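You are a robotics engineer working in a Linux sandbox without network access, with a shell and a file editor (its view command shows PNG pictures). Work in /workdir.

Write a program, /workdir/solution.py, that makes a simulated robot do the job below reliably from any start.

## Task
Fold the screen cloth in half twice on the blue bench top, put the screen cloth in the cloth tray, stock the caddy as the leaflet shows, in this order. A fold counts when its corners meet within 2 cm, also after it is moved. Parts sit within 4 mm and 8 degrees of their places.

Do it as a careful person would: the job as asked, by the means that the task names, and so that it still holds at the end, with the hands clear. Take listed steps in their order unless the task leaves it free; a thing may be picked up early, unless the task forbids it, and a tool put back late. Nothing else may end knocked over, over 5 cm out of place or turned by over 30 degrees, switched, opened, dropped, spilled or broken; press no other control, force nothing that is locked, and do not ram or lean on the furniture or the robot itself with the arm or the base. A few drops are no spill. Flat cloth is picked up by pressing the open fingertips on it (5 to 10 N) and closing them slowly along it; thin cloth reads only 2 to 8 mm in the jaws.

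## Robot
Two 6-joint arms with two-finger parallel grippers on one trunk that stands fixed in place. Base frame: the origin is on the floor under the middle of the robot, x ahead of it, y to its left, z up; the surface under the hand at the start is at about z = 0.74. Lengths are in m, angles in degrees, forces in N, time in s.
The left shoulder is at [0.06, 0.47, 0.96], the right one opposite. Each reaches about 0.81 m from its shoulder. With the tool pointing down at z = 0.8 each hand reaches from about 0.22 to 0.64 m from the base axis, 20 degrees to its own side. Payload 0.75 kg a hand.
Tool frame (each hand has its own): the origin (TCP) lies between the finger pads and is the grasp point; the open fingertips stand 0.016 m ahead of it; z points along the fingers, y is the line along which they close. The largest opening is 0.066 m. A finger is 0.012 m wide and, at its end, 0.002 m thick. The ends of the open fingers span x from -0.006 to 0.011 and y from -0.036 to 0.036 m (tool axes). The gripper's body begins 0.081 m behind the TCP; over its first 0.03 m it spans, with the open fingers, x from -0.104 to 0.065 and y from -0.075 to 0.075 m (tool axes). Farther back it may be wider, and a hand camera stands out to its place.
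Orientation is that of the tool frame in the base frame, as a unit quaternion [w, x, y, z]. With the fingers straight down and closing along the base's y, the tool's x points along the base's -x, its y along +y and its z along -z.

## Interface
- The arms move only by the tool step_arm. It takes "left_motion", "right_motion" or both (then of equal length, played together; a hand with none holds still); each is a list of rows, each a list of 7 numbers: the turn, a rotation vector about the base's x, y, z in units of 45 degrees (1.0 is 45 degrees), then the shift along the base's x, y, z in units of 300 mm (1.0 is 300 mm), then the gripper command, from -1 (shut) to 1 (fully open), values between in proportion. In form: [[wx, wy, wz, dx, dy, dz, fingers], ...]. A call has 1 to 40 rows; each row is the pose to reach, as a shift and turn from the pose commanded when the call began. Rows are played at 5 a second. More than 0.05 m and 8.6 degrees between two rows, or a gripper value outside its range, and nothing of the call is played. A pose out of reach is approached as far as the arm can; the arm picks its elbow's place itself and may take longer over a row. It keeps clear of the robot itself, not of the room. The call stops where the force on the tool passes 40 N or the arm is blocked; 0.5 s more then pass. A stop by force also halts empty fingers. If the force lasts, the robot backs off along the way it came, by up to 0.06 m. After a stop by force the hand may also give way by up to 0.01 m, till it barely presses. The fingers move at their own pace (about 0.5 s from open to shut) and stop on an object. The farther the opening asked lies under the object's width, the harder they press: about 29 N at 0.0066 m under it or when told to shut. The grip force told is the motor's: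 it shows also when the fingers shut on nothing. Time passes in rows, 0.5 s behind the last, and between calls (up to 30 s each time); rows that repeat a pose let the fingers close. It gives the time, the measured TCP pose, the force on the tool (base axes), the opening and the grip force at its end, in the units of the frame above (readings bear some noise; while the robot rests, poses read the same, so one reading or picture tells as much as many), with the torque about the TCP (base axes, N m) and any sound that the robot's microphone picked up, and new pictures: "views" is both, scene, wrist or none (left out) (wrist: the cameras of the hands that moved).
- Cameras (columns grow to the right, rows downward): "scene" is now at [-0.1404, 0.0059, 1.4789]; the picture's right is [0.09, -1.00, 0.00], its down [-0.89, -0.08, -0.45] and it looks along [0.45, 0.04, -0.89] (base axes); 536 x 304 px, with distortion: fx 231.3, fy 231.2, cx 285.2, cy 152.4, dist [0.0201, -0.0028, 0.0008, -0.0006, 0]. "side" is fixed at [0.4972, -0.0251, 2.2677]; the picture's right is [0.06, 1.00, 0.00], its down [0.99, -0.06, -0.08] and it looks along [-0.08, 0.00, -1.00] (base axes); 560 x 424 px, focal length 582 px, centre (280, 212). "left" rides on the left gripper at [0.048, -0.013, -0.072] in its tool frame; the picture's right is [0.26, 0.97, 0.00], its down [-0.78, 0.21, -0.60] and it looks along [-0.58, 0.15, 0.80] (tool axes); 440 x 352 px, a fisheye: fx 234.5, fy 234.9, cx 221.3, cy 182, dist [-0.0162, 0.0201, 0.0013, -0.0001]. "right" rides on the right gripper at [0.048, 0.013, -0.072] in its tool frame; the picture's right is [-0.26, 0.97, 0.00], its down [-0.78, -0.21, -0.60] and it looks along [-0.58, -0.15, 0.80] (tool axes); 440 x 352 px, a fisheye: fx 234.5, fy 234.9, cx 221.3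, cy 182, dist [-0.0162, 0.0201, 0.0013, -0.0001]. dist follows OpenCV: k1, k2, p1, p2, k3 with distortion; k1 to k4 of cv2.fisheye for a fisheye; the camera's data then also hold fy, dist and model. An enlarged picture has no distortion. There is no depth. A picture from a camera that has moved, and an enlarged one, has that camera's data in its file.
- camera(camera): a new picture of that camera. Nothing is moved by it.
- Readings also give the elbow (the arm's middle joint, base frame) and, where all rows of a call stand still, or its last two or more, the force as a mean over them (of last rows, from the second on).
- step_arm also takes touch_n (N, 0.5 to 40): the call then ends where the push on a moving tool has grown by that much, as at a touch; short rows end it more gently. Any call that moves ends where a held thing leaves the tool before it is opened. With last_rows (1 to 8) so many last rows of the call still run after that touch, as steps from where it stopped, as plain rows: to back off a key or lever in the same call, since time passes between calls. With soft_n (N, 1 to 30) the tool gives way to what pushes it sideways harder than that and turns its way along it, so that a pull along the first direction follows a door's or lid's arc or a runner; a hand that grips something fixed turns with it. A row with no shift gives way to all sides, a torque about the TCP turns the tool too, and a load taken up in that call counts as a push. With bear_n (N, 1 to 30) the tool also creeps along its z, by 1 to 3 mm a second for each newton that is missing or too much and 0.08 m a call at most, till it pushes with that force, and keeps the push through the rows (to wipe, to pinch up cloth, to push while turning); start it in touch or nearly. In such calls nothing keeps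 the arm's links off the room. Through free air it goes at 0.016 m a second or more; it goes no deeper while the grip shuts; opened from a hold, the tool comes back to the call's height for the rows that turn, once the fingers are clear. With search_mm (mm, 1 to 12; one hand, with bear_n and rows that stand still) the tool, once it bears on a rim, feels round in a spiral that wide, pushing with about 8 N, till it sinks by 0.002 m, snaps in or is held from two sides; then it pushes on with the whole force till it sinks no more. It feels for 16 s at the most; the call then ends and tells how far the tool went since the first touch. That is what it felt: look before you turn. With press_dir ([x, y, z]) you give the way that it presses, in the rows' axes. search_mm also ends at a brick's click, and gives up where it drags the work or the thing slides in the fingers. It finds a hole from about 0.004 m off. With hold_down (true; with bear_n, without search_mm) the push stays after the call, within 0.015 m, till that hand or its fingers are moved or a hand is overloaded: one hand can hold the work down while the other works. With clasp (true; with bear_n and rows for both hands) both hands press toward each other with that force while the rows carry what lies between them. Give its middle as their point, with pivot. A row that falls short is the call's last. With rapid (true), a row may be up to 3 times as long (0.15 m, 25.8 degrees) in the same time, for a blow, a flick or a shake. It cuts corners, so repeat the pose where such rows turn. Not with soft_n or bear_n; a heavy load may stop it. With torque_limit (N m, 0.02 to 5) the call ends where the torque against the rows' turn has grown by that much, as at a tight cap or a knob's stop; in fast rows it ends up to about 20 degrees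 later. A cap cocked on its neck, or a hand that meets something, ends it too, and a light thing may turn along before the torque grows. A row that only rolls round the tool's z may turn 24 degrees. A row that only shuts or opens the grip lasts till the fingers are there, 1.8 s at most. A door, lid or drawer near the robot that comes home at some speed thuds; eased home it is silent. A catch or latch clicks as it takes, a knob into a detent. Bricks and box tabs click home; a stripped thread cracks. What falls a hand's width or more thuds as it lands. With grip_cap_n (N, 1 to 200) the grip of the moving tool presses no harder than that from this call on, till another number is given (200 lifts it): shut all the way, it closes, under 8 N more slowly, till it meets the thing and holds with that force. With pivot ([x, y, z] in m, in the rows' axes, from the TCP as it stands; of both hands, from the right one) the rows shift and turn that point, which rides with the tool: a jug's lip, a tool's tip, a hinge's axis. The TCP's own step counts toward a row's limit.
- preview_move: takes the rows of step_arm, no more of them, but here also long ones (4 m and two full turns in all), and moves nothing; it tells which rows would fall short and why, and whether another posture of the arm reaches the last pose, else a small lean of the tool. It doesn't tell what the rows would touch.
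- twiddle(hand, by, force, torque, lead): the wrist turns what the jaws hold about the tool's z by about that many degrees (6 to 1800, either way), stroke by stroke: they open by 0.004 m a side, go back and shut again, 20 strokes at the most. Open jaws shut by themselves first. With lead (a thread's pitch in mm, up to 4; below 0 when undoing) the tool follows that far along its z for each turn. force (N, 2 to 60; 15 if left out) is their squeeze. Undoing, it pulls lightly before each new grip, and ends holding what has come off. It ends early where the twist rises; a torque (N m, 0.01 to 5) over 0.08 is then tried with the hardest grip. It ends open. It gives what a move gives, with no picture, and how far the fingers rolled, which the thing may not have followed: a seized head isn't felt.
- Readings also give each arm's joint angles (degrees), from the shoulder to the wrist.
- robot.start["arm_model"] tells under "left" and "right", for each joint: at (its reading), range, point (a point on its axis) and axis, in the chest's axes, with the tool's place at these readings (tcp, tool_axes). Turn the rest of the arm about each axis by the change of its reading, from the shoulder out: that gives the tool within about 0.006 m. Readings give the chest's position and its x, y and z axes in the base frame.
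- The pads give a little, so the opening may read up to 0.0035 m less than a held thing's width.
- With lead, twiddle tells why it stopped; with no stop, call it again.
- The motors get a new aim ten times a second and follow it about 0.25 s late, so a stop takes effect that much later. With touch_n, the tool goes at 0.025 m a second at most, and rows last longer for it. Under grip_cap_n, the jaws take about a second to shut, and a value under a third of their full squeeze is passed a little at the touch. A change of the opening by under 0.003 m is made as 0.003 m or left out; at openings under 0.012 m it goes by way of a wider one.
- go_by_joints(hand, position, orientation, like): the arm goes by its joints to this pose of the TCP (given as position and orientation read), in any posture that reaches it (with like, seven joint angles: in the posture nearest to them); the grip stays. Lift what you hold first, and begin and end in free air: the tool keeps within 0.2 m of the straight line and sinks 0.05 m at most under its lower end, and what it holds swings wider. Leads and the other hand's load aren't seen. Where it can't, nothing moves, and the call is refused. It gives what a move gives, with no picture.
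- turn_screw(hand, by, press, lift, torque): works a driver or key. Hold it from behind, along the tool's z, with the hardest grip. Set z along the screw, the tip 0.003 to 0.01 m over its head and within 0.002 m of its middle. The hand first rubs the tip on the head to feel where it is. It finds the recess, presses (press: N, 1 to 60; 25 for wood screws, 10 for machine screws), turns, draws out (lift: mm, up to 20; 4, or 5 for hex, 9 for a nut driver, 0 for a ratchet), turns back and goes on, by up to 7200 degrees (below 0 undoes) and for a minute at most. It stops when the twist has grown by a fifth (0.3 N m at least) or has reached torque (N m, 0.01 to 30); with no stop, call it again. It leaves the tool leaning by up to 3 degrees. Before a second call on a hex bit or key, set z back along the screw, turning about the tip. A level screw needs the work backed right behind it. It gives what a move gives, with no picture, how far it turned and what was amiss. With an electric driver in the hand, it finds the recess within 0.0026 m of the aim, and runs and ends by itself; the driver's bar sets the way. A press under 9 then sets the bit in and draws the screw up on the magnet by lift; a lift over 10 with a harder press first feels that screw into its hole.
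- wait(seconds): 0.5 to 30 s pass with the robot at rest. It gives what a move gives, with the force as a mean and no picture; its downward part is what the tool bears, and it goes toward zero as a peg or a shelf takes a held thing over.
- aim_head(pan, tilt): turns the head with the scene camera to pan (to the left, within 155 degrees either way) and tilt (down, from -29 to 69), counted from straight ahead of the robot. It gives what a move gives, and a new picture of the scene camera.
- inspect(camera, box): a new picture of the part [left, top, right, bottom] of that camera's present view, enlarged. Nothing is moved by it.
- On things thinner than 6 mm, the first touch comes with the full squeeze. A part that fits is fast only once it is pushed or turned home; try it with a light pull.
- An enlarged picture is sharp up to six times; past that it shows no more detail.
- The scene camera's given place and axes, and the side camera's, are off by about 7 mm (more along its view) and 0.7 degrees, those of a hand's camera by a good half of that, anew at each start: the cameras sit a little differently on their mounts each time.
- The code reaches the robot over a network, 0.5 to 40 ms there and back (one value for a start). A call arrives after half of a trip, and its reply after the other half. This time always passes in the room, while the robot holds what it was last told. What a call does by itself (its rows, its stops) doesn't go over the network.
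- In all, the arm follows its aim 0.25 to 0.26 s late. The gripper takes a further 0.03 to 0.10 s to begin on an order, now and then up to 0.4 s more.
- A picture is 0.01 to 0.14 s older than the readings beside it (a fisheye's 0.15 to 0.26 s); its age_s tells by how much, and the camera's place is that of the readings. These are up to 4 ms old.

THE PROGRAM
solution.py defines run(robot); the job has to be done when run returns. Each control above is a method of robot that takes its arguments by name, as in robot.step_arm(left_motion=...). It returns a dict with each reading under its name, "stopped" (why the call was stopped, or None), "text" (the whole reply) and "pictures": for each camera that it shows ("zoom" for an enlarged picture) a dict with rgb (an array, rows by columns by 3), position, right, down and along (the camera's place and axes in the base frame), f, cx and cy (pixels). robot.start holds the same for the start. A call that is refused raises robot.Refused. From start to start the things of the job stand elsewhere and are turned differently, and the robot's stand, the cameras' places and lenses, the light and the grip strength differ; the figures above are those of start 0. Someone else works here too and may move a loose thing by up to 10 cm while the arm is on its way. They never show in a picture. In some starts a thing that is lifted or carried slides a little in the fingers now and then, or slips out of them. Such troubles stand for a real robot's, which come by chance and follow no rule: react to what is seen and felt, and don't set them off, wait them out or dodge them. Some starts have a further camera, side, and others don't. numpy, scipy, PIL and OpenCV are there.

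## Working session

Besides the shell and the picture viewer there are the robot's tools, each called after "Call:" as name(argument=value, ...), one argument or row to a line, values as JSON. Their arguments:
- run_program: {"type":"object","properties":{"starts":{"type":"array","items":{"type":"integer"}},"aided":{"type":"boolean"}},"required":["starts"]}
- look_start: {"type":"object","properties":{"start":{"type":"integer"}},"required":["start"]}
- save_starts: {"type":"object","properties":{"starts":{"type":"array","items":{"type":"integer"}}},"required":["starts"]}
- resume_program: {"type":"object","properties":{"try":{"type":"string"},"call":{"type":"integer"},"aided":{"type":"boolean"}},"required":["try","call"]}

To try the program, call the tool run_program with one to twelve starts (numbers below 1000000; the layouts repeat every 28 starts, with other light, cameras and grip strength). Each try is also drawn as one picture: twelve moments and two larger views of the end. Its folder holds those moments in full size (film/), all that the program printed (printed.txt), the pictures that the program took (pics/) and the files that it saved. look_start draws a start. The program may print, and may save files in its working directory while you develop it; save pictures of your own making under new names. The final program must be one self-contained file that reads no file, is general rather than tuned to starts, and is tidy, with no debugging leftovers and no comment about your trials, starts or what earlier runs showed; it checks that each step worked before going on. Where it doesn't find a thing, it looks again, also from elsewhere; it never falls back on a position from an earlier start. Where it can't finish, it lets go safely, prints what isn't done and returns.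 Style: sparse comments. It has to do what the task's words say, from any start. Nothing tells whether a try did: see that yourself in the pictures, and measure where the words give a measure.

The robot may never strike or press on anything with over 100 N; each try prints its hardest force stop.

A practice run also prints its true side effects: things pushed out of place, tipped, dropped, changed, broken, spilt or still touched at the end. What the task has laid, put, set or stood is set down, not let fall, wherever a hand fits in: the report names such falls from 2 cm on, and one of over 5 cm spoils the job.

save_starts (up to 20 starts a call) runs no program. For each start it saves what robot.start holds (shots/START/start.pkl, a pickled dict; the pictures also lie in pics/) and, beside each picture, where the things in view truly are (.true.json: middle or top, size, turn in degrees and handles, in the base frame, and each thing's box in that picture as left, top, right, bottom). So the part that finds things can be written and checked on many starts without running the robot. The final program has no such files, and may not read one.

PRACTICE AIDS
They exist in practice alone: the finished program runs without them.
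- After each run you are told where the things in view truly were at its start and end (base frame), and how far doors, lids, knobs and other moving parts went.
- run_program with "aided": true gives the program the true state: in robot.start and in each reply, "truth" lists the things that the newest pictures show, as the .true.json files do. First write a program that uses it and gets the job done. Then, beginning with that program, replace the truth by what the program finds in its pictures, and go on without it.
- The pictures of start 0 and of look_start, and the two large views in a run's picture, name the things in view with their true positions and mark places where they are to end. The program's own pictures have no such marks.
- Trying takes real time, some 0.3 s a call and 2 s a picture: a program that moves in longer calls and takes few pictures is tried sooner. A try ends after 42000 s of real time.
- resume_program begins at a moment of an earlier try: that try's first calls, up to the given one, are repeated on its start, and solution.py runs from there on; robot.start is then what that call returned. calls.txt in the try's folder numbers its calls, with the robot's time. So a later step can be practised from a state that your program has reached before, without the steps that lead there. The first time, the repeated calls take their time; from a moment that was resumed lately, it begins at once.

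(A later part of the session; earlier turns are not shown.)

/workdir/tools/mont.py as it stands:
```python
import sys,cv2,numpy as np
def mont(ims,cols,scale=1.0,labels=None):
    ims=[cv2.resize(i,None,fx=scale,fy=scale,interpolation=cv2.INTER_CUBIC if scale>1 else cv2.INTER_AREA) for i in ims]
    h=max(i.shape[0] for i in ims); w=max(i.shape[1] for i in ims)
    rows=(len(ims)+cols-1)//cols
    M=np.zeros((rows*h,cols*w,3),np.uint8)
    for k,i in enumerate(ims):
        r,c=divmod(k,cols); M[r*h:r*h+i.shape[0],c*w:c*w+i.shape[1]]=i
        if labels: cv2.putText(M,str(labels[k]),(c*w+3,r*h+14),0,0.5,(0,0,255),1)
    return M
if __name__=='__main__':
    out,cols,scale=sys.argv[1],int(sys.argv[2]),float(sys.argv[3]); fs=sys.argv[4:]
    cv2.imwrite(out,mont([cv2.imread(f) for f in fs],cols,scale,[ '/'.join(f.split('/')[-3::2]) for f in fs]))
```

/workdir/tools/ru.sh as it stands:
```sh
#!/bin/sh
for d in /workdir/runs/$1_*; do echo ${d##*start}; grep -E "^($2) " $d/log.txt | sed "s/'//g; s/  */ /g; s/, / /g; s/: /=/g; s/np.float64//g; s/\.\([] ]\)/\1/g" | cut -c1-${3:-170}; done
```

Call:
resume_program(
  try="113_start343",
  call=66,
  aided=true,
)

```text
start 343: the program ran to its end; ended at 133 s after 21 calls; force stops 0; side effects: cs cloth is still touched; picture: runs/124_start343/film.png
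truly, at the start (base frame, m): screen cloth middle [0.418, 0.014, 0.741], its own corners [[0.25, 0.142, 0.741], [0.289, -0.153, 0.741], [0.584, -0.109, 0.742], [0.545, 0.177, 0.741]], 100% lying open; blue bench top top [0.535, -0.025, 0.74], turned -90.0 degrees; cloth tray inside top [0.385, 0.31, 0.744], turned -90.0 degrees; cleaning caddy middle [0.491, -0.402, 0.754], turned -100.0 degrees; solvent bottle middle [0.251, -0.336, 0.793], turned -157.0 degrees; screen spray middle [0.341, -0.402, 0.794], turned 72.0 degrees; finger cot tube middle [0.331, -0.223, 0.775], turned -139.0 degrees; air blower middle [0.351, -0.326, 0.794], turned -103.0 degrees; swab tube middle [0.206, -0.4, 0.783], turned 161.0 degrees; lens brush middle [0.498, -0.223, 0.78], turned -71.0 degrees; inspection torch middle [0.243, -0.488, 0.782], turned -122.0 degrees; sticker tub middle [0.27, -0.187, 0.769], turned 3.0 degrees; cloth tray middle [0.385, 0.31, 0.752], turned -90.0 degrees; leaflet middle [0.755, -0.314, 0.873], turned -88.0 degrees
truly, at the end (base frame, m): screen cloth middle [0.363, 0.079, 0.759], its own corners [[0.514, 0.137, 0.741], [0.258, 0.143, 0.829], [0.259, 0.154, 0.794], [0.496, 0.12, 0.741]], 47% lying open; blue bench top top [0.535, -0.025, 0.74], turned -90.0 degrees; cloth tray inside top [0.385, 0.31, 0.744], turned -90.0 degrees; cleaning caddy middle [0.491, -0.402, 0.754], turned -100.0 degrees; solvent bottle middle [0.251, -0.336, 0.793], turned -157.0 degrees; screen spray middle [0.341, -0.402, 0.794], turned 72.0 degrees; finger cot tube middle [0.331, -0.223, 0.775], turned -139.0 degrees; air blower middle [0.351, -0.326, 0.794], turned -103.0 degrees; swab tube middle [0.206, -0.4, 0.783], turned 161.0 degrees; lens brush middle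 [0.498, -0.223, 0.78], turned -71.0 degrees; inspection torch middle [0.243, -0.488, 0.782], turned -122.0 degrees; sticker tub middle [0.27, -0.187, 0.769], turned 3.0 degrees; cloth tray middle [0.385, 0.31, 0.752], turned -90.0 degrees
```

Call:
resume_program(
  try="113_start340",
  call=87,
  aided=true,
)

```text
start 340: the program ran to its end; ended at 189 s after 31 calls; force stops 0; side effects: cs cloth is still touched; picture: runs/125_start340/film.png
truly, at the start (base frame, m): screen cloth middle [0.408, 0.162, 0.741], its own corners [[0.249, 0.301, 0.741], [0.268, 0.004, 0.741], [0.566, 0.028, 0.742], [0.545, 0.316, 0.741]], 100% lying open; blue bench top top [0.535, 0.125, 0.74], turned -90.0 degrees; cloth tray inside top [0.385, 0.46, 0.744], turned -90.0 degrees; cleaning caddy middle [0.465, -0.237, 0.754], turned -92.0 degrees; solvent bottle middle [0.212, -0.112, 0.793], turned -21.0 degrees; screen spray middle [0.48, -0.032, 0.794], turned -90.0 degrees; finger cot tube middle [0.293, -0.414, 0.775], turned 147.0 degrees; air blower middle [0.338, -0.203, 0.794], turned -84.0 degrees; swab tube middle [0.289, -0.329, 0.783], turned 60.0 degrees; lens brush middle [0.314, -0.14, 0.78], turned -93.0 degrees; inspection torch middle [0.256, -0.038, 0.782], turned 156.0 degrees; sticker tub middle [0.225, -0.371, 0.769], turned -43.0 degrees; cloth tray middle [0.385, 0.46, 0.752], turned -90.0 degrees
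truly, at the end (base frame, m): screen cloth middle [0.388, 0.084, 0.753], its own corners [[0.488, 0.213, 0.742], [0.256, 0.095, 0.813], [0.229, 0.076, 0.741], [0.492, 0.205, 0.741]], 50% lying open; blue bench top top [0.535, 0.125, 0.74], turned -90.0 degrees; cloth tray inside top [0.385, 0.46, 0.744], turned -90.0 degrees; cleaning caddy middle [0.465, -0.237, 0.754], turned -92.0 degrees; solvent bottle middle [0.212, -0.112, 0.793], turned -21.0 degrees; screen spray middle [0.574, -0.401, 0.794], turned -128.0 degrees; finger cot tube middle [0.293, -0.414, 0.775], turned 147.0 degrees; air blower middle [0.338, -0.203, 0.794], turned -84.0 degrees; swab tube middle [0.289, -0.329, 0.783], turned 60.0 degrees; lens brush middle [0.314, -0.14, 0.78], turned -93.0 degrees; inspection torch middle [0.256, -0.038, 0.782], turned 156.0 degrees; sticker tub middle [0.225, -0.371, 0.769], turned -43.0 degrees; leaflet middle [0.702, -0.089, 0.873], turned -78.0 degrees; cloth tray middle [0.385, 0.46, 0.752], turned -90.0 degrees
```

Call:
resume_program(
  try="113_start343",
  call=66,
  aided=true,
)

```text
start 343: the program ran to its end; ended at 136 s after 31 calls; force stops 0; side effects: cs cloth is still touched; picture: runs/126_start343/film.png
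truly, at the start (base frame, m): screen cloth middle [0.418, 0.014, 0.741], its own corners [[0.25, 0.142, 0.741], [0.289, -0.153, 0.741], [0.584, -0.109, 0.742], [0.545, 0.177, 0.741]], 100% lying open; blue bench top top [0.535, -0.025, 0.74], turned -90.0 degrees; cloth tray inside top [0.385, 0.31, 0.744], turned -90.0 degrees; cleaning caddy middle [0.491, -0.402, 0.754], turned -100.0 degrees; solvent bottle middle [0.251, -0.336, 0.793], turned -157.0 degrees; screen spray middle [0.341, -0.402, 0.794], turned 72.0 degrees; finger cot tube middle [0.331, -0.223, 0.775], turned -139.0 degrees; air blower middle [0.351, -0.326, 0.794], turned -103.0 degrees; swab tube middle [0.206, -0.4, 0.783], turned 161.0 degrees; lens brush middle [0.498, -0.223, 0.78], turned -71.0 degrees; inspection torch middle [0.243, -0.488, 0.782], turned -122.0 degrees; sticker tub middle [0.27, -0.187, 0.769], turned 3.0 degrees; cloth tray middle [0.385, 0.31, 0.752], turned -90.0 degrees; leaflet middle [0.755, -0.314, 0.873], turned -88.0 degrees
truly, at the end (base frame, m): screen cloth middle [0.363, 0.077, 0.758], its own corners [[0.514, 0.134, 0.741], [0.257, 0.145, 0.823], [0.259, 0.15, 0.795], [0.496, 0.117, 0.741]], 47% lying open; blue bench top top [0.535, -0.025, 0.74], turned -90.0 degrees; cloth tray inside top [0.385, 0.31, 0.744], turned -90.0 degrees; cleaning caddy middle [0.491, -0.402, 0.754], turned -100.0 degrees; solvent bottle middle [0.251, -0.336, 0.793], turned -157.0 degrees; screen spray middle [0.341, -0.402, 0.794], turned 72.0 degrees; finger cot tube middle [0.331, -0.223, 0.775], turned -139.0 degrees; air blower middle [0.351, -0.326, 0.794], turned -103.0 degrees; swab tube middle [0.206, -0.4, 0.783], turned 161.0 degrees; lens brush middle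 [0.498, -0.223, 0.78], turned -71.0 degrees; inspection torch middle [0.243, -0.488, 0.782], turned -122.0 degrees; sticker tub middle [0.27, -0.187, 0.769], turned 3.0 degrees; cloth tray middle [0.385, 0.31, 0.752], turned -90.0 degrees
```

Call:
resume_program(
  try="113_start340",
  call=87,
  aided=true,
)

```text
start 340: the program ran to its end; ended at 169 s after 14 calls; force stops 0; side effects: cs cloth is still touched; picture: runs/127_start340/film.png
truly, at the start (base frame, m): screen cloth middle [0.408, 0.162, 0.741], its own corners [[0.249, 0.301, 0.741], [0.268, 0.004, 0.741], [0.566, 0.028, 0.742], [0.545, 0.316, 0.741]], 100% lying open; blue bench top top [0.535, 0.125, 0.74], turned -90.0 degrees; cloth tray inside top [0.385, 0.46, 0.744], turned -90.0 degrees; cleaning caddy middle [0.465, -0.237, 0.754], turned -92.0 degrees; solvent bottle middle [0.212, -0.112, 0.793], turned -21.0 degrees; screen spray middle [0.48, -0.032, 0.794], turned -90.0 degrees; finger cot tube middle [0.293, -0.414, 0.775], turned 147.0 degrees; air blower middle [0.338, -0.203, 0.794], turned -84.0 degrees; swab tube middle [0.289, -0.329, 0.783], turned 60.0 degrees; lens brush middle [0.314, -0.14, 0.78], turned -93.0 degrees; inspection torch middle [0.256, -0.038, 0.782], turned 156.0 degrees; sticker tub middle [0.225, -0.371, 0.769], turned -43.0 degrees; cloth tray middle [0.385, 0.46, 0.752], turned -90.0 degrees
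truly, at the end (base frame, m): screen cloth middle [0.387, 0.086, 0.754], its own corners [[0.486, 0.215, 0.742], [0.252, 0.099, 0.816], [0.226, 0.075, 0.741], [0.491, 0.206, 0.741]], 50% lying open; blue bench top top [0.535, 0.125, 0.74], turned -90.0 degrees; cloth tray inside top [0.385, 0.46, 0.744], turned -90.0 degrees; cleaning caddy middle [0.465, -0.237, 0.754], turned -92.0 degrees; solvent bottle middle [0.212, -0.112, 0.793], turned -21.0 degrees; screen spray middle [0.574, -0.401, 0.794], turned -128.0 degrees; finger cot tube middle [0.293, -0.414, 0.775], turned 147.0 degrees; air blower middle [0.338, -0.203, 0.794], turned -84.0 degrees; swab tube middle [0.289, -0.329, 0.783], turned 60.0 degrees; lens brush middle [0.314, -0.14, 0.78], turned -93.0 degrees; inspection torch middle [0.256, -0.038, 0.782], turned 156.0 degrees; sticker tub middle [0.225, -0.371, 0.769], turned -43.0 degrees; leaflet middle [0.702, -0.089, 0.873], turned -78.0 degrees; cloth tray middle [0.385, 0.46, 0.752], turned -90.0 degrees
```

Call:
resume_program(
  try="113_start343",
  call=66,
  aided=true,
)

```text
start 343: the program ran to its end; ended at 123 s after 13 calls; force stops 0; side effects: cs cloth is still touched; picture: runs/128_start343/film.png
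truly, at the start (base frame, m): screen cloth middle [0.418, 0.014, 0.741], its own corners [[0.25, 0.142, 0.741], [0.289, -0.153, 0.741], [0.584, -0.109, 0.742], [0.545, 0.177, 0.741]], 100% lying open; blue bench top top [0.535, -0.025, 0.74], turned -90.0 degrees; cloth tray inside top [0.385, 0.31, 0.744], turned -90.0 degrees; cleaning caddy middle [0.491, -0.402, 0.754], turned -100.0 degrees; solvent bottle middle [0.251, -0.336, 0.793], turned -157.0 degrees; screen spray middle [0.341, -0.402, 0.794], turned 72.0 degrees; finger cot tube middle [0.331, -0.223, 0.775], turned -139.0 degrees; air blower middle [0.351, -0.326, 0.794], turned -103.0 degrees; swab tube middle [0.206, -0.4, 0.783], turned 161.0 degrees; lens brush middle [0.498, -0.223, 0.78], turned -71.0 degrees; inspection torch middle [0.243, -0.488, 0.782], turned -122.0 degrees; sticker tub middle [0.27, -0.187, 0.769], turned 3.0 degrees; cloth tray middle [0.385, 0.31, 0.752], turned -90.0 degrees; leaflet middle [0.755, -0.314, 0.873], turned -88.0 degrees
truly, at the end (base frame, m): screen cloth middle [0.363, 0.077, 0.756], its own corners [[0.514, 0.135, 0.741], [0.251, 0.159, 0.819], [0.221, 0.14, 0.741], [0.497, 0.117, 0.741]], 49% lying open; blue bench top top [0.535, -0.025, 0.74], turned -90.0 degrees; cloth tray inside top [0.385, 0.31, 0.744], turned -90.0 degrees; cleaning caddy middle [0.491, -0.402, 0.754], turned -100.0 degrees; solvent bottle middle [0.251, -0.336, 0.793], turned -157.0 degrees; screen spray middle [0.341, -0.402, 0.794], turned 72.0 degrees; finger cot tube middle [0.331, -0.223, 0.775], turned -139.0 degrees; air blower middle [0.351, -0.326, 0.794], turned -103.0 degrees; swab tube middle [0.206, -0.4, 0.783], turned 161.0 degrees; lens brush middle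 [0.498, -0.223, 0.78], turned -71.0 degrees; inspection torch middle [0.243, -0.488, 0.782], turned -122.0 degrees; sticker tub middle [0.27, -0.187, 0.769], turned 3.0 degrees; cloth tray middle [0.385, 0.31, 0.752], turned -90.0 degrees
```

```bash
cd /workdir; for r in 123 124 125 126 127 128; do tools/ru.sh $r 'C|STOP|N land' 260 | tr '\n' ' '; echo; done; python3 tools/mont.py v/m1.png 4 0.6 runs/12[34]_*/t_[tT].png runs/12[56]_*/t_{tD,D}.png runs/12[78]_*/t_[cl].png
```

```text
340 N land #8 [-7.9 4.3] -7.7 3.6 2.1 C take #22 (0 10 1) (32 8 76) c3,c2 (95 57) (-199 50) closed 10.4 open 17.4 tilted 9.6 T 9.6 up 9.6 
343 N land #6 [-6.9 3.4] None 4.0 2.4 C take #20 (17 18 0) (-0 -11 35) c3,c2 (86 40) (-153 60) closed 10.4 open 17.2 tilted 2.3 T 2.3 up 2.3 
340 N land #6 [-7.3 4.7] None 3.7 2.3 C take #30 (-0 9 1) (33 5 72) c3,c2 (98 54) (-195 51) closed 10.7 up 5.1 down 0.4 D 9.6 up 6.7 down -0.3 E 9.9 up 9.6 
343 N land #6 [-6.6 3.3] None 4.0 2.4 C take #30 (17 18 0) (-2 -5 28) c3,c2 (86 37) (-152 56) closed 10.9 up 6.8 down 0.6 D 9.9 up 5.6 down -0.2 E 6.2 up 6.2 
340 N land #7 [-8 4] -7.1 3.5 2.6 C take #13 (-1 10 1) (34 10 75) c3,c2 (98 55) (-198 52) closed 10.7 up 10.7 
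343 N land #6 [-6.3 3.7] None 3.6 2.8 C take #12 (16 19 0) (29 21 78) c3,c2 (87 37) (-190 43) closed 11.4 up 11.4 
```

View /workdir/v/m1.png

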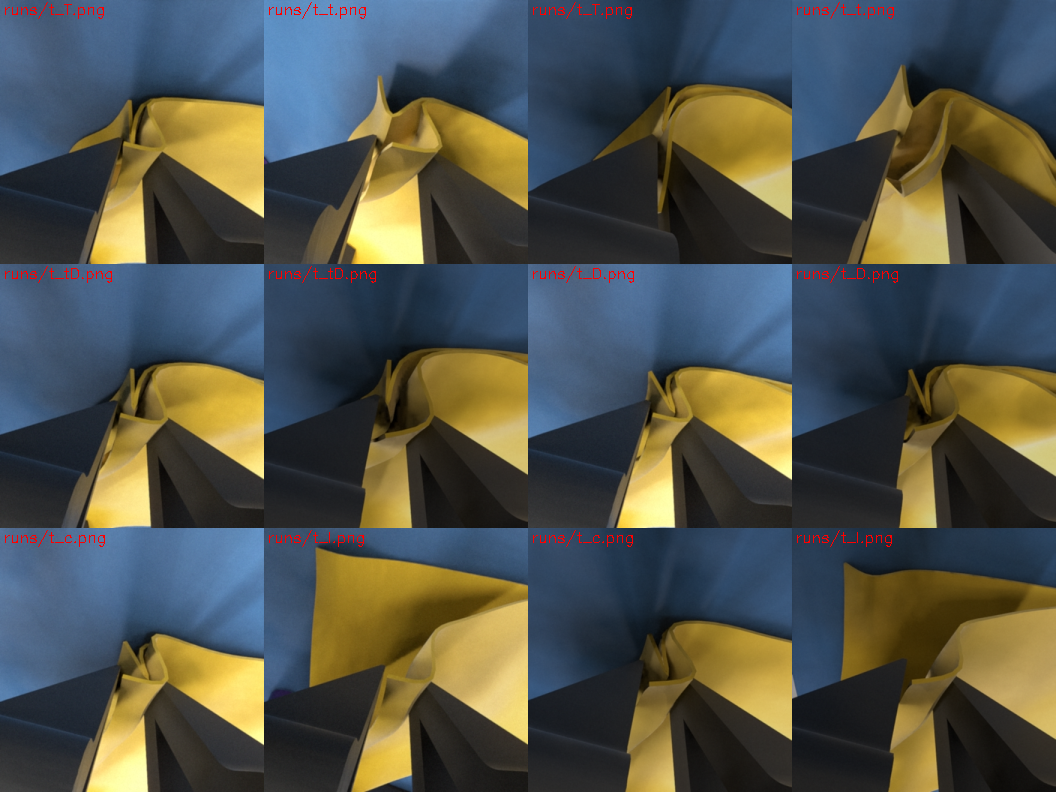

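```bash
cd /workdir; grep -n -A3 "def open_corner" old/f_cloth_050.py old/src_074/f_cloth.py | cut -c1-220; grep -n -E "straddle\(rig, frame, open|close_by\(rig, frame.u|INSET =|edge_push\(" old/f_cloth_050.py old/src_074/f_cloth.py old/src_081/f_cloth.py| cut -c1-220; for d in runs/{070,074}_*; do echo "${d##*/} $(grep -m1 '^C f1' $d/log.txt | cut -d' ' -f7-9) $(grep -m1 -E '^N land' $d/log.txt | cut -d' ' -f4- | sed 's/  */ /g') | $(grep -m1 '^C take' $d/log.txt | cut -d' ' -f7-9,15-)"; done
```

```text
old/f_cloth_050.py:44:def open_corner(rig, frame, s, t, z, lean=0.0):
old/f_cloth_050.py-45-    return fingers_at(rig.arms["left"], frame.xy(s, t), z, frame.angle - 90, 22, lean, 18)
old/f_cloth_050.py-46-
old/f_cloth_050.py-47-
--
old/src_074/f_cloth.py:45:def open_corner(rig, frame, s, t, z, lean=0.0):
old/src_074/f_cloth.py-46-    return fingers_at(rig.arms["left"], frame.xy(s, t), z, frame.angle - 90, 22, lean, 18)
old/src_074/f_cloth.py-47-
old/src_074/f_cloth.py-48-
old/f_cloth_050.py:248:    straddle(rig, frame, open_corner, near[0], t, -1, gap, 2.5, 6)
old/f_cloth_050.py:249:    close_by(rig, frame.u, gap, 0.019)
old/src_074/f_cloth.py:251:    straddle(rig, frame, open_corner, near[0], t, -1, gap, 2.5, 6)
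old/src_074/f_cloth.py:252:    close_by(rig, frame.u, gap, 0.019)
old/src_074/f_cloth.py:308:    close_by(rig, frame.u, gap, 0.02, 1, 0.006, 10)
old/src_081/f_cloth.py:272:        straddle(rig, frame, open_corner, corner[0], corner[1] - 0.024, -1, gap, 2.5, 6)
old/src_081/f_cloth.py:273:        close_by(rig, frame.u, gap, gap / 2 - 0.003)
old/src_081/f_cloth.py:347:    close_by(rig, frame.u, gap, 0.02, 1, 0.006, 10)
070_start85 (4 5 2) [-5.2 3.1] -5.6 4.4 3.1 | (-7 0 8) 4.8 66.3
070_start86 (2 1 2) [-5.4 2.6] None 3.6 3.1 | (-1 -0 3) 4.6 26.9
070_start87 (5 9 2) [-6.1 1.7] None 5.0 3.1 | (-1 5 4) 5.0 26.9
070_start88 (10 21 0) [-4.8 1.9] None 3.9 2.9 | (40 34 60) 2.3 75.1
070_start89 (2 1 2) [-5.1 3.5] None 3.8 3.2 | (-4 -4 5) 5.1 60.0
070_start90 (5 4 2) [-4. 3.8] -4.6 3.5 3.1 | (-2 1 7) 4.3 90.0
070_start91 (2 2 2) [-5.4 4.3] None 2.7 3.3 | (-7 -2 9) 4.8 26.9
070_start92 (2 7 1) [-5.7 3.7] None 4.0 2.9 | (-8 2 9) 4.4 68.7
074_start116 (0 1 2) [-6. 3.] None 2.6 2.8 | (-3 -4 4) 5.2 54.6
074_start120 (0 2 2) [-5.4 3.2] -6.3 4.3 2.7 | (-8 -0 8) 5.0 68.7
074_start121 (3 6 2) [-5.9 2.9] None 4.5 2.8 | (-2 -2 8) 9.0 68.7
074_start123 (5 3 2) [-4.4 2.1] -3.8 4.7 3.5 | (-8 -1 9) 7.2 46.8
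074_start124 (5 12 2) [-5.9 4.2] -6.7 4.1 3.1 | (3 7 30) 3.0 34.0
074_start125 (5 6 2) [-5.4 3.7] None 4.4 3.2 | (-8 2 6) 4.6 24.5
074_start126   | 
074_start129 (4 3 2) [-5.5 3.3] None 4.5 3.2 | (-2 3 8) 3.6 68.7
074_start132 (4 4 2) [-5.6 3.7] None 4.7 2.6 | (-7 -0 8) 5.2 68.7
074_start133 (3 2 2) [-6.2 1.5] -6.7 2.6 2.8 | (-1 -2 3) 4.8 80.0
074_start137 (1 18 19)  | 
074_start139 (4 7 2) [-4.8 3.7] None 3.3 3.1 | (-7 1 7) 4.9 45.7
```

```bash
cd /workdir && ls && wc -l src/*.py && cat src/f_cloth.py
```

```text
exp
old
pics
runs
shots
solution.py
src
start0
tools
v
  170 src/a_base.py
  284 src/b_rig.py
   53 src/c_room.py
  120 src/c_see.py
  250 src/c_things.py
  172 src/d_bench.py
  217 src/e_parts.py
  440 src/f_cloth.py
   51 src/g_run.py
 1757 total


HALF = CLOTH_SIDE / 2
EASY_REACH = 0.582
SPAN = CLOTH_SIDE - 0.036
LAYING = np.array([[0.112, 0.175], [0.106, 0.150], [0.08, 0.125], [-0.005, 0.068], [-0.045, 0.036], [-0.06, 0.03]])
INSET = 0.022
TRAY_FLOOR = 0.004
U, V = np.eye(2)


def tip_of(pose):
    return pose[:3] + axes(pose) @ [PAD_X, 0, TIP]


def incline(pose):
    return np.degrees(np.arccos(-axes(pose)[2, 2]))


def fingers_at(arm, xy, z, heading, tilt=0.0, lean=0.0, level=0.0):
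    """The pose with the fingertips at a point, z over the bench; lean tips the wrist leftward.

    For more reach it is tilted by up to level degrees more, then inclined toward the shoulder.
    """
    inward = -toward(arm.outward(xy))
    way = -np.sign(inward @ toward(heading))
    for more in np.arange(0, 60, 1.5):
        R = axes([0, 0, 0, heading, tilt + way * min(more, level), 0])
        R = turn(at(left_of(inward) * np.radians(max(0, more - level)), 0)) @ turn(at(toward(heading) * -np.radians(lean), 0)) @ R
        tcp = at(xy, BENCH + z + 0.005 * abs(R[2, 0])) - R @ [PAD_X, 0, TIP]
        if norm(tcp - R[:, 2] * arm.hand_length - arm.shoulder) < EASY_REACH:
            break
    return pose_of(tcp, R)


def hanging(rig, frame, t, z, span=SPAN):
    """Both hands at the ends of the cloth's middle line, which runs along u."""
    return {hand: fingers_at(rig.arms[hand], frame.xy(side * span / 2, t), z, frame.angle + 90 + 90 * side,
                             level=45 if z < 0.04 and frame.angle > 45 else 18 * (side > 0)) for hand, side in zip(HANDS, (1, -1))}


def closed_corner(rig, frame, s, t, z):
    return fingers_at(rig.arms["right"], frame.xy(s, t), z, frame.angle, lean=-26)


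def open_corner(rig, frame, s, t, z, lean=0.0):
    return fingers_at(rig.arms["left"], frame.xy(s, t), z, frame.angle - 90, 22, lean, 18)


def across(rig, frame, s, t, z, lean=0.0):
    return fingers_at(rig.arms["left"], frame.xy(s, t), z, frame.angle + 90, 0, -lean, 35)


def overhead(rig, frame, s, t, z):
    """The left hand over a point, with its camera on one of the packet's open sides."""
    arm, xy = rig.arms["left"], frame.xy(s, t)
    return fingers_at(arm, xy, z, min(frame.angle - np.array([90, 180]), key=lambda heading: abs(wrap(heading - arm.outward(xy)))))


def together(rig, stations, gaps=None, **options):
    return rig.move({hand: [station[hand] for station in stations] for hand in stations[0]}, gaps, **options)


def drawn_back(frame):
    """How far the strip is drawn toward the robot before it is turned over."""
    return np.clip(frame.xy(-0.132, -0.06)[0] - 0.245, 0, 0.09)


def strip_work(rig, frame):
    """The hands' poses in making a strip and folding it: hand, opening, the incline that does no harm, poses."""
    lays, back = [hanging(rig, frame, t, z) for t, z in LAYING[[1, -1]]], drawn_back(frame)
    return (("left", 0.04, 30, [lay["left"] for lay in lays]), ("right", 0.01, 36, [lay["right"] for lay in lays]),
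            ("right", 0.02, 36, [closed_corner(rig, frame, s, -0.06, z) for s, z in ((-0.132, 0.014), (0.05 - back, 0.06), (0.11 - back, 0.02))]),
            ("left", 0.044, 26, [open_corner(rig, frame, s, 0.045, 0) for s in (-0.133, 0.12 - back)]),
            ("left", 0.04, 10, [across(rig, frame, s - back, t, 0) for s, t in ((0.15, 0.06), (0.02, 0.01))]))


def strip_points(frame, open_edge=0.075):
    return at(frame.xy(*block([-HALF, -0.08, 0], [HALF, open_edge, 0], 0.02)[:, :2].T), CLOTH_Z)


def strip_merit(rig, frame, solids, edge):
    """The least clearance of cloth and hands, less a toll for long reaches."""
    outline = strip_points(frame)
    room = [clearance(outline, solids) + 0.012, outline[:, 0].min() - edge + 0.015]
    if min(room) < 0.005:
        return min(room) - 1
    toll, work = 0.3 * max(0, -clearance(strip_points(frame, LAYING[0, 0] + 0.02), solids)), strip_work(rig, frame)
    for hand, gap, harmless, poses in work:
        room.append(clearance(swept(hand, poses, gap), solids))
        toll += max(0, max(map(incline, poses)) - harmless) ** 2 * 3e-5 + max(0, max(map(rig.arms[hand].stretch, poses)) - EASY_REACH)
    return min(*room, 0.02) - toll - 4e-5 * work[0][3][-1][5] ** 2


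def plan_strip(rig, near, solids, edge):
    def merit(place):
        return strip_merit(rig, Frame(place[:2], place[2]), solids, edge)
    places = block([0.4, near[1] - 0.06, 0], [0.49, near[1] + 0.09, 0], 0.03)
    found = [max((place + [0, 0, angle] for place in places), key=merit) for angle in (0, 15)]
    for step in (0.015, 0.008, 0.004):
        changes = block([-1] * 3, [1] * 3, 1) * [step, step, 400 * step]
        found = [max(place + changes, key=merit) for place in found]
    best = max(found, key=merit)
    return Frame(best[:2], best[2]), merit(best)


def middle_line(corners):
    """The line to fold along, u pointing to the left, and its length."""
    left, right = corners[:2].mean(0), corners[2:].mean(0)
    return Frame((left + right) / 2 - 0.001 * left_of(unit(left - right)), bearing(left - right)), norm(left - right)


def slide_caddy(rig, bench, needed, pin):
    """Takes the caddy by the web between two holes and draws it off the needed points, while the left hand pins the cloth."""
    def room(shift):
        caddy = caddy_at(bench.caddy + [*shift, 0])
        return min([clearance(needed, [caddy])] + [caddy.distance(foot) - part.radius + 0.01 for part, foot in bench.parts.items()])
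    arm, shift = rig.arms["right"], max(0.025 * toward(np.arange(0, 360, 15)), key=room)
    web = min(bench.caddy[:2] + spun([[-0.088, -0.002], [0.087, -0.002]], bench.caddy[2]), key=lambda xy: norm(needed[:, :2] - xy).min())
    heading = min(bench.caddy[2] + np.array([0, 180]), key=lambda heading: abs(wrap(heading - arm.outward(web))))
    start, end = (fingers_at(arm, xy, CADDY_TOP - BENCH - 0.011, heading) for xy in (web, web + shift))
    go(rig, {"left": raised(pin, 0.12)}, {"left": 0.04})
    touch_down(rig, {"left": pin}, 0.04, 14)
    travel(rig, start, TRAVEL, {"right": 0.06})
    if rig.move({"right": [raised(start, 0.025), start]}, pace=0.01):
        rig.grip({"right": 0.0}, rows=3, rest=2, grip_cap_n=GRIP)
        note("web", rig.gap("right") * 1000, shift * 1000)
        rig.move({"right": [raised(start, 0.012), raised(end, 0.012)]}, pace=0.004)
        note("slid", (rig.pose("right") - end)[:3] * 1000, rig.reading["right_force"], rig.reading["left_force"])
        note("look", "right")
        rig.move({"right": raised(end, -0.001)}, pace=0.004)
    release(rig, 0.055)
    park(rig, "left")
    bench.survey()


def make_room(rig, bench, corners):
    """Plans where the strip will lie; None if things stood in the way and had to be set aside."""
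    line, length = middle_line(corners)
    pinch = swept("right", [hanging(rig, line, 0, z, length - 0.036)["right"] for z in (0, 0.03, 0.06)], 0.04)
    spread = at(line.xy(*block([-HALF, -HALF, 0], [HALF, HALF, 0], 0.005)[:, :2].T), CLOTH_Z)
    if clearance(np.vstack([pinch, spread]), [caddy_at(bench.caddy)]) < 0.003:
        return slide_caddy(rig, bench, np.vstack([pinch, spread]), hanging(rig, line, 0, 0.001, length - 0.08)["left"])
    blocking = [part for part, foot in bench.parts.items() if clearance(pinch, part.solids(foot)) < 0.009]
    backdrop = [Backdrop(rig.whole)]
    frame, merit = plan_strip(rig, line.origin, bench.solids(blocking) + backdrop, bench.edge)
    if merit < 0.004:
        frame, merit = plan_strip(rig, line.origin, bench.solids(PARTS) + backdrop, bench.edge)
    needed = np.vstack([pinch, strip_points(frame)] + [swept(hand, poses, gap) for hand, gap, _, poses in strip_work(rig, frame)])
    blocking = [part for part, foot in bench.parts.items() if clearance(needed, part.solids(foot)) < 0.004 or part in blocking]
    note("plan", frame.origin * 1000, frame.angle, merit * 1000, [part.name for part in blocking])
    for part in blocking:
        Errand(bench, part).persist(Errand.set_aside, np.vstack([needed, spread]))
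    return None if blocking else frame


def rim_in(view, frame, ground=blue):
    points, normals = rim_on_bench(view, *cloth_rim(view, ground))
    return frame.local(points), spun(normals, -frame.angle)


def edge_near(rim, place, out, width=0.025):
    """How far the rim that faces the way out lies beyond a place; None if it is not seen."""
    points, normals = rim
    beyond, aside = (points - place) @ out, cross2(points - place, np.array(out))
    good = (normals @ out > 0.75) & (np.abs(aside) < width) & (np.abs(beyond) < 0.05)
    return np.median(beyond[good]) if good.sum() > 5 else None


def corner_near(rim, place, along):
    """The open corner near a place, at the end of the cloth that faces the way along; None if it is not seen."""
    corner = np.array(place, float)
    for _ in range(2):
        end, side = edge_near(rim, corner - 0.022 * V, along, 0.018), edge_near(rim, corner - 0.025 * along, V, 0.02)
        corner += (end or 0) * along + (side or 0) * V
    return None if end is None or side is None else corner


def touch_down(rig, poses, gap, force):
    go(rig, {hand: [raised(pose, 0.028), raised(pose, 0.008)] for hand, pose in poses.items()}, dict.fromkeys(poses, gap), pace=0.008)
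    return rig.press(poses, force)


def pinch_line(rig, line, length, gap=0.04, force=8, slack=0.01):
    """Pinches the cloth near both ends of a line and lifts it a little; gives the span to carry it by."""
    poses, empty = hanging(rig, line, 0, 0.001, length - 0.036), HANDS
    for _ in range(4):
        touch_down(rig, {hand: poses[hand] for hand in empty}, gap, force)
        note("down", *[line.local(tip_of(rig.pose(hand))) * 1000 - [side * (length - 0.036) * 500, 0] for hand, side in zip(HANDS, (1, -1))])
        for hand in empty:
            for rows in (6, 2, 1):
                if rig.gap(hand) > gap / 2:
                    rig.press({hand: poses[hand]}, force - 1)
                if rig.grip({hand: 0.0}, rows=rows, rest=2, grip_cap_n=20):
                    break
        note("pinch", [rig.gap(hand) for hand in HANDS], *[line.local(tip_of(rig.pose(hand))) * 1000 - [side * (length - 0.036) * 500, 0] for hand, side in zip(HANDS, (1, -1))], poses["right"][4], (tip_of(rig.pose("right"))[2] - BENCH) * 1000)
        if min(map(rig.gap, HANDS)) > 0.001:
            span = norm(tip_of(rig.pose("left")) - tip_of(rig.pose("right"))) - slack
            together(rig, [hanging(rig, line, 0, z, span + less) for z, less in ((0.005, 0.4 * slack), (0.012, 0), (0.025, 0))], pace=0.008)
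            if min(map(rig.gap, HANDS)) > 0.001:
                return span
            together(rig, [hanging(rig, line, 0, 0.005, span + slack)], pace=0.008)
        empty = [hand for hand in HANDS if rig.gap(hand) <= 0.001]
        go(rig, {hand: raised(poses[hand], 0.02) for hand in empty}, dict.fromkeys(empty, gap), pace=0.008, grip_cap_n=200)
    raise Failed("the cloth could not be pinched")


def take_cloth(rig, bench):
    """Gets hold of the spread cloth by its middle line; gives that line, the span and the place for the strip."""
    for _ in range(5):
        scene = see_cloth(rig)
        frame = make_room(rig, bench, corners_in(rig, scene))
        if frame is None:
            park(rig, "right")
            continue
        line, length = middle_line(corners_in(rig, scene))
        together(rig, [hanging(rig, line, 0, 0.16, CLOTH_SIDE)], dict.fromkeys(HANDS, 0.04), rest=2)
        if not has_moved(rig, scene, rig.zoom(around(line.origin, 0.25))):
            for hand in HANDS:
                match_rim(rig, rig.wrist(hand), scene)
            line, length = middle_line(corners_in(rig, scene))
            together(rig, [hanging(rig, line, 0, z, length - 0.036) for z in (0.12, 0.035)], pace=0.02)
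            if not has_moved(rig, scene, rig.zoom(around(line.origin, 0.25))):
                return line, pinch_line(rig, line, length), frame
        park(rig, *HANDS)
        bench.see_tray()
        bench.survey()
        park(rig, "right")
    raise Failed("the cloth does not stay in its place")


def lay_strip(rig, line, span, frame):
    """Lets the cloth hang in half, turns it and lays it down; the right hand keeps its hold."""
    top, over = LAYING[0, 1], Frame(frame.xy(0, LAYING[0, 0]), frame.angle)
    together(rig, [hanging(rig, line, 0, z, span) for z in (0.045, 0.1, top)], pace=0.015)
    together(rig, [hanging(rig, between(line, over, k), 0, top, span) for k in np.linspace(0.125, 1, 8)], pace=0.02, rest=6)
    note("hang", over)
    stations = [hanging(rig, frame, t, z, span) for t, z in LAYING[1:]]
    t, z = LAYING[-1]
    stations[-1]["right"] = closed_corner(rig, frame, -span / 2, t, z)
    together(rig, stations, pace=0.012)
    note("laid", [rig.gap(hand) for hand in HANDS])
    rig.grip({"left": 0.03}, rows=2, rest=1, grip_cap_n=200)
    rig.move({"left": raised(rig.pose("left"), 0.04), "right": closed_corner(rig, frame, -span / 2 - 0.004, t - 0.004, 0.013)}, pace=0.008)
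    go(rig, {"left": [hanging(rig, frame, 0.12, 0.15, 0.2)["left"], open_corner(rig, frame, -0.07, 0.17, 0.16)]})


def close_by(rig, way, gap, shift, roll=0.0, lead=0.0, force=20):
    """Closes the left hand while it moves along way, so that its rear finger pushes the cloth's edge."""
    steps = []
    for part in np.r_[np.linspace(0.1, 1, 10), 1, 1]:
        tip = at(-left_of(way), 0) * roll * part
        steps.append([*tip, *(at(way * (shift * part + lead * min(1, 3 * part)), 0) + np.cross(np.radians(tip), TIP * UP)), gap * (1 - part)])
    if not rig.push({"left": steps}, grip_cap_n=force):
        rig.grip({"left": 0.0}, rest=2)


def straddle(rig, frame, posture, edge, t, out, gap, lean, force, outside=0.005):
    """Sets the left hand down with one finger on the cloth and the other just beyond its end, which faces out along u."""
    s = edge + out * (outside - gap / 2)
    for _ in range(3):
        touch_down(rig, {"left": posture(rig, frame, s, t, 0.002, out * lean)}, gap, force)
        rig.grip({"left": gap}, rest=1)
        pose = rig.pose("left")
        finger = max((frame.local(pose[:3] + axes(pose) @ [0.008, side * rig.gap("left") / 2, TIP]) for side in (-1, 1)), key=lambda at_: out * at_[0])
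        beyond = edge_near(rim_in(rig.wrist("left"), frame), finger, out * U, 0.02)
        note("land", (finger - [edge, t]) * 1000, beyond and beyond * 1000, (tip_of(pose)[2] - BENCH) * 1000, pose[5])
        if beyond is None or abs(beyond + outside) < 0.0055:
            break
        s += out * (beyond + outside)
        rig.move({"left": raised(pose, 0.025)}, pace=0.012)


def take_open_corner(rig, frame, corner, gap=0.044):
    """Pinches both layers at the strip's near end, with the left hand; gives that corner."""
    for _ in range(3):
        go(rig, {"left": open_corner(rig, frame, corner[0] + 0.015, corner[1] - 0.005, 0.05)}, {"left": gap}, rest=2, grip_cap_n=200)
        seen = corner_near(rim_in(rig.wrist("left"), frame), corner, -U)
        corner = corner if seen is None else seen
        note("near", corner * 1000)
        note("save", "strip", None, frame, corner)
        straddle(rig, frame, open_corner, corner[0], corner[1] - INSET, -1, gap, 2.5, 9, 0.007)
        close_by(rig, frame.u, gap, gap / 2, lead=0.004)
        note("closed", rig.gap("left") * 1000)
        for _ in range(2):
            if rig.gap("left") > 0.0075:
                rig.grip({"left": rig.gap("left") + 0.006}, rest=1)
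                rig.grip({"left": 0.0}, rest=2, grip_cap_n=200)
                note("again", rig.gap("left") * 1000)
        if rig.gap("left") > 0.0015:
            return corner
    raise Failed("the strip's end could not be pinched")


def fold_strip(rig, frame):
    """Takes the strip's near end by both corners and lays it on the far end; gives the packet's open corner."""
    rim = rim_in(rig.zoom(around(frame.origin, 0.2)), frame)
    near, far = (corner_near(rim, [way * HALF, 0.07], way * U) for way in (-1, 1))
    note("cloth", frame, "f1", near, far, [edge_near(rim, [s, -0.075], -V, 0.03) for s in (-0.05, 0.11)])
    if near is None or far is None:
        raise Failed("the folded strip is not to be seen")
    held, back = frame.local(tip_of(rig.pose("right"))), drawn_back(frame)
    near = take_open_corner(rig, frame, near)
    t, ahead = near[1] - INSET, frame.local(tip_of(rig.pose("left")))[0] - held[0]

    def both(s, z, ahead, aside=0.0):
        return {"left": open_corner(rig, frame, s + ahead, t + aside, z), "right": closed_corner(rig, frame, s, held[1] + 0.004 + aside, z)}
    together(rig, [both(held[0] + 0.005, 0.03, ahead), both(held[0] - back + 0.02, 0.06, ahead + 0.004)], pace=0.01, rest=2)
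    note("look", "left")
    note("cloth", frame, "take", rig.gap("left") * 1000, back * 1000)
    far[0] -= max(0, back - 0.012)
    aside = far[1] - near[1]
    together(rig, [both(far[0] - s, z, ahead, aside * share) for s, z, share in ((0.22, 0.08, 0.3), (0.16, 0.088, 0.6), (0.115, 0.072, 0.9))],
             pace=0.012, rest=2)
    seen = corner_near(rim_in(rig.wrist("left"), frame), far, U)
    note("cloth", frame, "far", far, seen)
    far = far if seen is None else seen
    aside = far[1] - near[1] - 0.003
    end = far[0] - 0.0535 + 0.4 * aside
    together(rig, [both(end - s, z, 0.012, aside) for s, z in ((0.045, 0.062), (0.015, 0.034), (0, 0.015))], pace=0.012)
    rig.move({"left": both(end, 0.012, 0.015, aside)["left"]}, pace=0.004)
    for s, z, more, pace in ((0.008, 0.012, 0.022, 0.004), (0.03, 0.012, 0.02, 0.006), (0.034, 0.055, 0.02, 0.015)):
        together(rig, [both(end + s, z, more, aside)], {"left": 0.03, "right": 0.024}, pace=pace, grip_cap_n=200)
    go(rig, {"right": [closed_corner(rig, frame, end - 0.02, held[1] - 0.03, 0.13), PARK["right"]]})
    return far


def flatten(rig, frame, floor, corner, sweep=0.0):
    """Presses down a corner that curls up, after a low sweep toward it."""
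    def finger(back, height):
        return overhead(rig, frame, *(corner - 0.004 - back * np.array([1, 0.4])), floor + height)
    go(rig, {"left": finger(sweep, 0.05)}, {"left": 0.0})
    go(rig, {"left": [finger(sweep, 0.028), finger(0.9 * sweep, 0.014), finger(0, 0.011)]}, pace=0.006)
    rig.press({"left": finger(0, 0.005)}, 4)
    go(rig, {"left": raised(rig.pose("left"), 0.04)}, pace=0.012)
    note("cloth", frame, "tap")


def trailing(packet, goal, share):
    """The packet's frame on its way to the goal, drawn crease first, so that its open end follows without skidding."""
    ahead, aside = goal.local(packet.xy(0.074)) - [0.074, 0]
    points = np.array([packet.xy(0.074), packet.xy(0.074 - max(0.06, 0.85 * aside)), goal.xy(0.074 + min(ahead, 0.18)), goal.xy(0.074)])
    while len(points) > 2:
        points = points[:-1] + share * np.diff(points, axis=0)
    way = points[0] - points[1]
    return Frame(points[0] - share * way - 0.074 * unit(way), bearing(way))


def lay_in_tray(rig, bench, frame, corner):
    """Takes the packet by its last crease and draws it into the tray; gives its frame there."""
    gap, t = 0.04, corner[1] - 0.065
    go(rig, {"left": across(rig, frame, corner[0] - 0.138, t, 0.06)}, {"left": gap}, rest=2)
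    crease = corner[0] - 0.146 - (edge_near(rim_in(rig.wrist("left"), frame), [corner[0] - 0.146, t], -U, 0.02) or 0)
    note("crease", (crease - corner[0]) * 1000)
    straddle(rig, frame, across, crease, t, -1, gap, 5, 5, 0.009)
    note("cloth", frame, "land")
    close_by(rig, frame.u, gap, 0.02, 1, 0.006, 10)
    packet, goal = Frame(frame.xy(*corner - 0.074), frame.angle), Frame(bench.tray.xy(0, 0.022), bench.tray.angle - 90)
    hold = packet.local(tip_of(rig.pose("left")))
    note("cloth", frame, "hold", hold, rig.gap("left") * 1000)
    frames = [trailing(packet, goal, share) for share in np.linspace(0, 1, 21)]
    gone = np.cumsum(norm(np.diff([f.xy(*hold) for f in frames], axis=0)))
    heights = np.minimum(np.interp(gone, [0, 0.015, 0.04, 0.1, 0.2], [0.008, 0.025, 0.037, 0.046, 0.052]),
                         np.interp(gone[-1] - gone, [0, 0.04, 0.08], [0.021, 0.043, 0.052]))
    poses = [across(rig, f, hold[0] + 0.4 * max(0, z - 0.02), hold[1], z, min(38, 12 + 1200 * way)) for f, way, z in zip(frames[1:], gone, heights)]
    rig.move({"left": poses[:9]}, pace=0.012)
    note("cloth", frames[9], "mid", rig.gap("left") * 1000)
    rig.move({"left": poses[9:]}, pace=0.012)
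    note("cloth", goal, "down", rig.gap("left") * 1000)
    rig.grip({"left": 0.02}, rows=2, rest=1, grip_cap_n=200)
    go(rig, {"left": [across(rig, goal, hold[0] - s, hold[1], z, 38) for s, z in ((0.022, 0.028), (0.035, 0.07))]}, {"left": 0.036}, pace=0.008)
    return goal


def layer_corners(view, frame, z, corner, step=0.00025):
    """How far the whole cloth reaches near a corner, and its top layer, which ends at the first sharp line."""
    places = corner + np.stack(np.meshgrid(*[np.arange(-0.05, 0.03, step)] * 2), -1)
    rgb = sample(view.rgb, view.pixel(at(frame.xy(places[..., 0], places[..., 1]), BENCH + z)))
    light, cloth, sharp = np.log(rgb[..., :2].sum(-1) + 20), grown(grown(yellow(blur(rgb, 2)), -2), 2), 0
    for angle in range(0, 180, 12):
        a, b = np.moveaxis(spun(np.stack(np.meshgrid(*[np.arange(-14, 15)] * 2), -1), angle), -1, 0)
        kernel = a * np.exp(-a * a / 3.5 - b * b / 72)
        sharp = np.maximum(sharp, np.abs(cv2.filter2D(light - blur(light, 5), -1, 2 * kernel / np.abs(kernel).sum())))
    if cloth.mean() < 0.03:
        return None
    top = places[grown(largest(grown(cloth & (sharp < max(0.025, 3 * np.median(sharp[cloth]))), -5)), 5)]
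    cloth = places[cloth]
    return cloth[cloth.sum(1) > cloth.sum(1).max() - 0.014].max(0) - 0.001, top[top.sum(1).argmax()] + 0.0025


def see_corners(rig, frame, floor, corner):
    """The packet's open corner and that of its top layer, seen from outside."""
    for _ in range(3):
        s, t = frame.local(frame.xy(*corner + 0.028) + 0.048 * toward(overhead(rig, frame, *corner, 0)[3]))
        go(rig, {"left": overhead(rig, frame, s, t, floor + 0.062)}, {"left": FULL_GAP}, rest=2)
        view = rig.wrist("left")
        pixels = view.pixel(at(frame.xy(*around(corner - 0.01, 0.04)[:, :2].T), BENCH + floor + 0.014)).clip(0, view.size - 1)
        found = layer_corners(rig.wrist("left", np.r_[pixels.min(0), pixels.max(0)]), frame, floor + 0.014, corner)
        if found is not None and np.abs(found[0] - corner).max() < 0.022:
            return found
        corner = corner - 0.03 if found is None else found[0]
    raise Failed("the folded cloth's corner is not to be seen")


def draw_top(rig, frame, floor, corner, top):
    """Pinches the top layer alone at its corner and lays that on the others."""
    def fingers(s, t, z):
        return {"left": across(rig, frame, s, t - 0.022, floor + z, 2)}
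    gap = 0.038
    s, t = top[0] + 0.004 - gap / 2, top[1]
    go(rig, fingers(s, t, 0.05), {"left": gap})
    touch_down(rig, fingers(s, t, 0.004), gap, 3)
    close_by(rig, -frame.u, gap, 0.018)
    rig.move(fingers(frame.local(tip_of(rig.pose("left")))[0], t, 0.022), pace=0.005)
    note("cloth", frame, "pinched", rig.gap("left") * 1000)
    s, t = corner[0] - 0.034, corner[1] + 0.001
    together(rig, [fingers(s, t, 0.02), fingers(s, t, 0.011)], pace=0.005)
    rig.move(fingers(s + 0.012, t, 0.012), {"left": 0.024}, pace=0.003, grip_cap_n=200)
    together(rig, [fingers(s + 0.022, t, 0.013), fingers(s + 0.022, t, 0.05)], pace=0.006)


def even_up(rig, frame, floor, corner, overhang=None):
    """Lays the top layer's corner flat on the others; gives the open corner, its overhang, and whether the layers meet.

    The third layer may overhang the lower two and hide them; where that is not given, corner tells where they end.
    """
    rim, top = see_corners(rig, frame, floor, corner)
    note("cloth", frame, "first", rim, top - rim)
    for last in (False, False, True):
        flatten(rig, frame, floor, top)
        rim, top = see_corners(rig, frame, floor, rim)
        if overhang is None:
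            overhang = np.clip(rim[0] - corner[0], 0, 0.014)
        goal = rim - [0.7 * overhang, 0.003]
        note("cloth", frame, "seen", rim, top - rim, overhang * 1000, norm(top - goal) * 1000)
        if norm(top - goal) < 0.011 or last:
            return rim, overhang, norm(top - goal) < 0.016
        draw_top(rig, frame, floor, goal, top)
        rim, top = see_corners(rig, frame, floor, rim)
        note("cloth", frame, "drawn", rim, top - rim)
```

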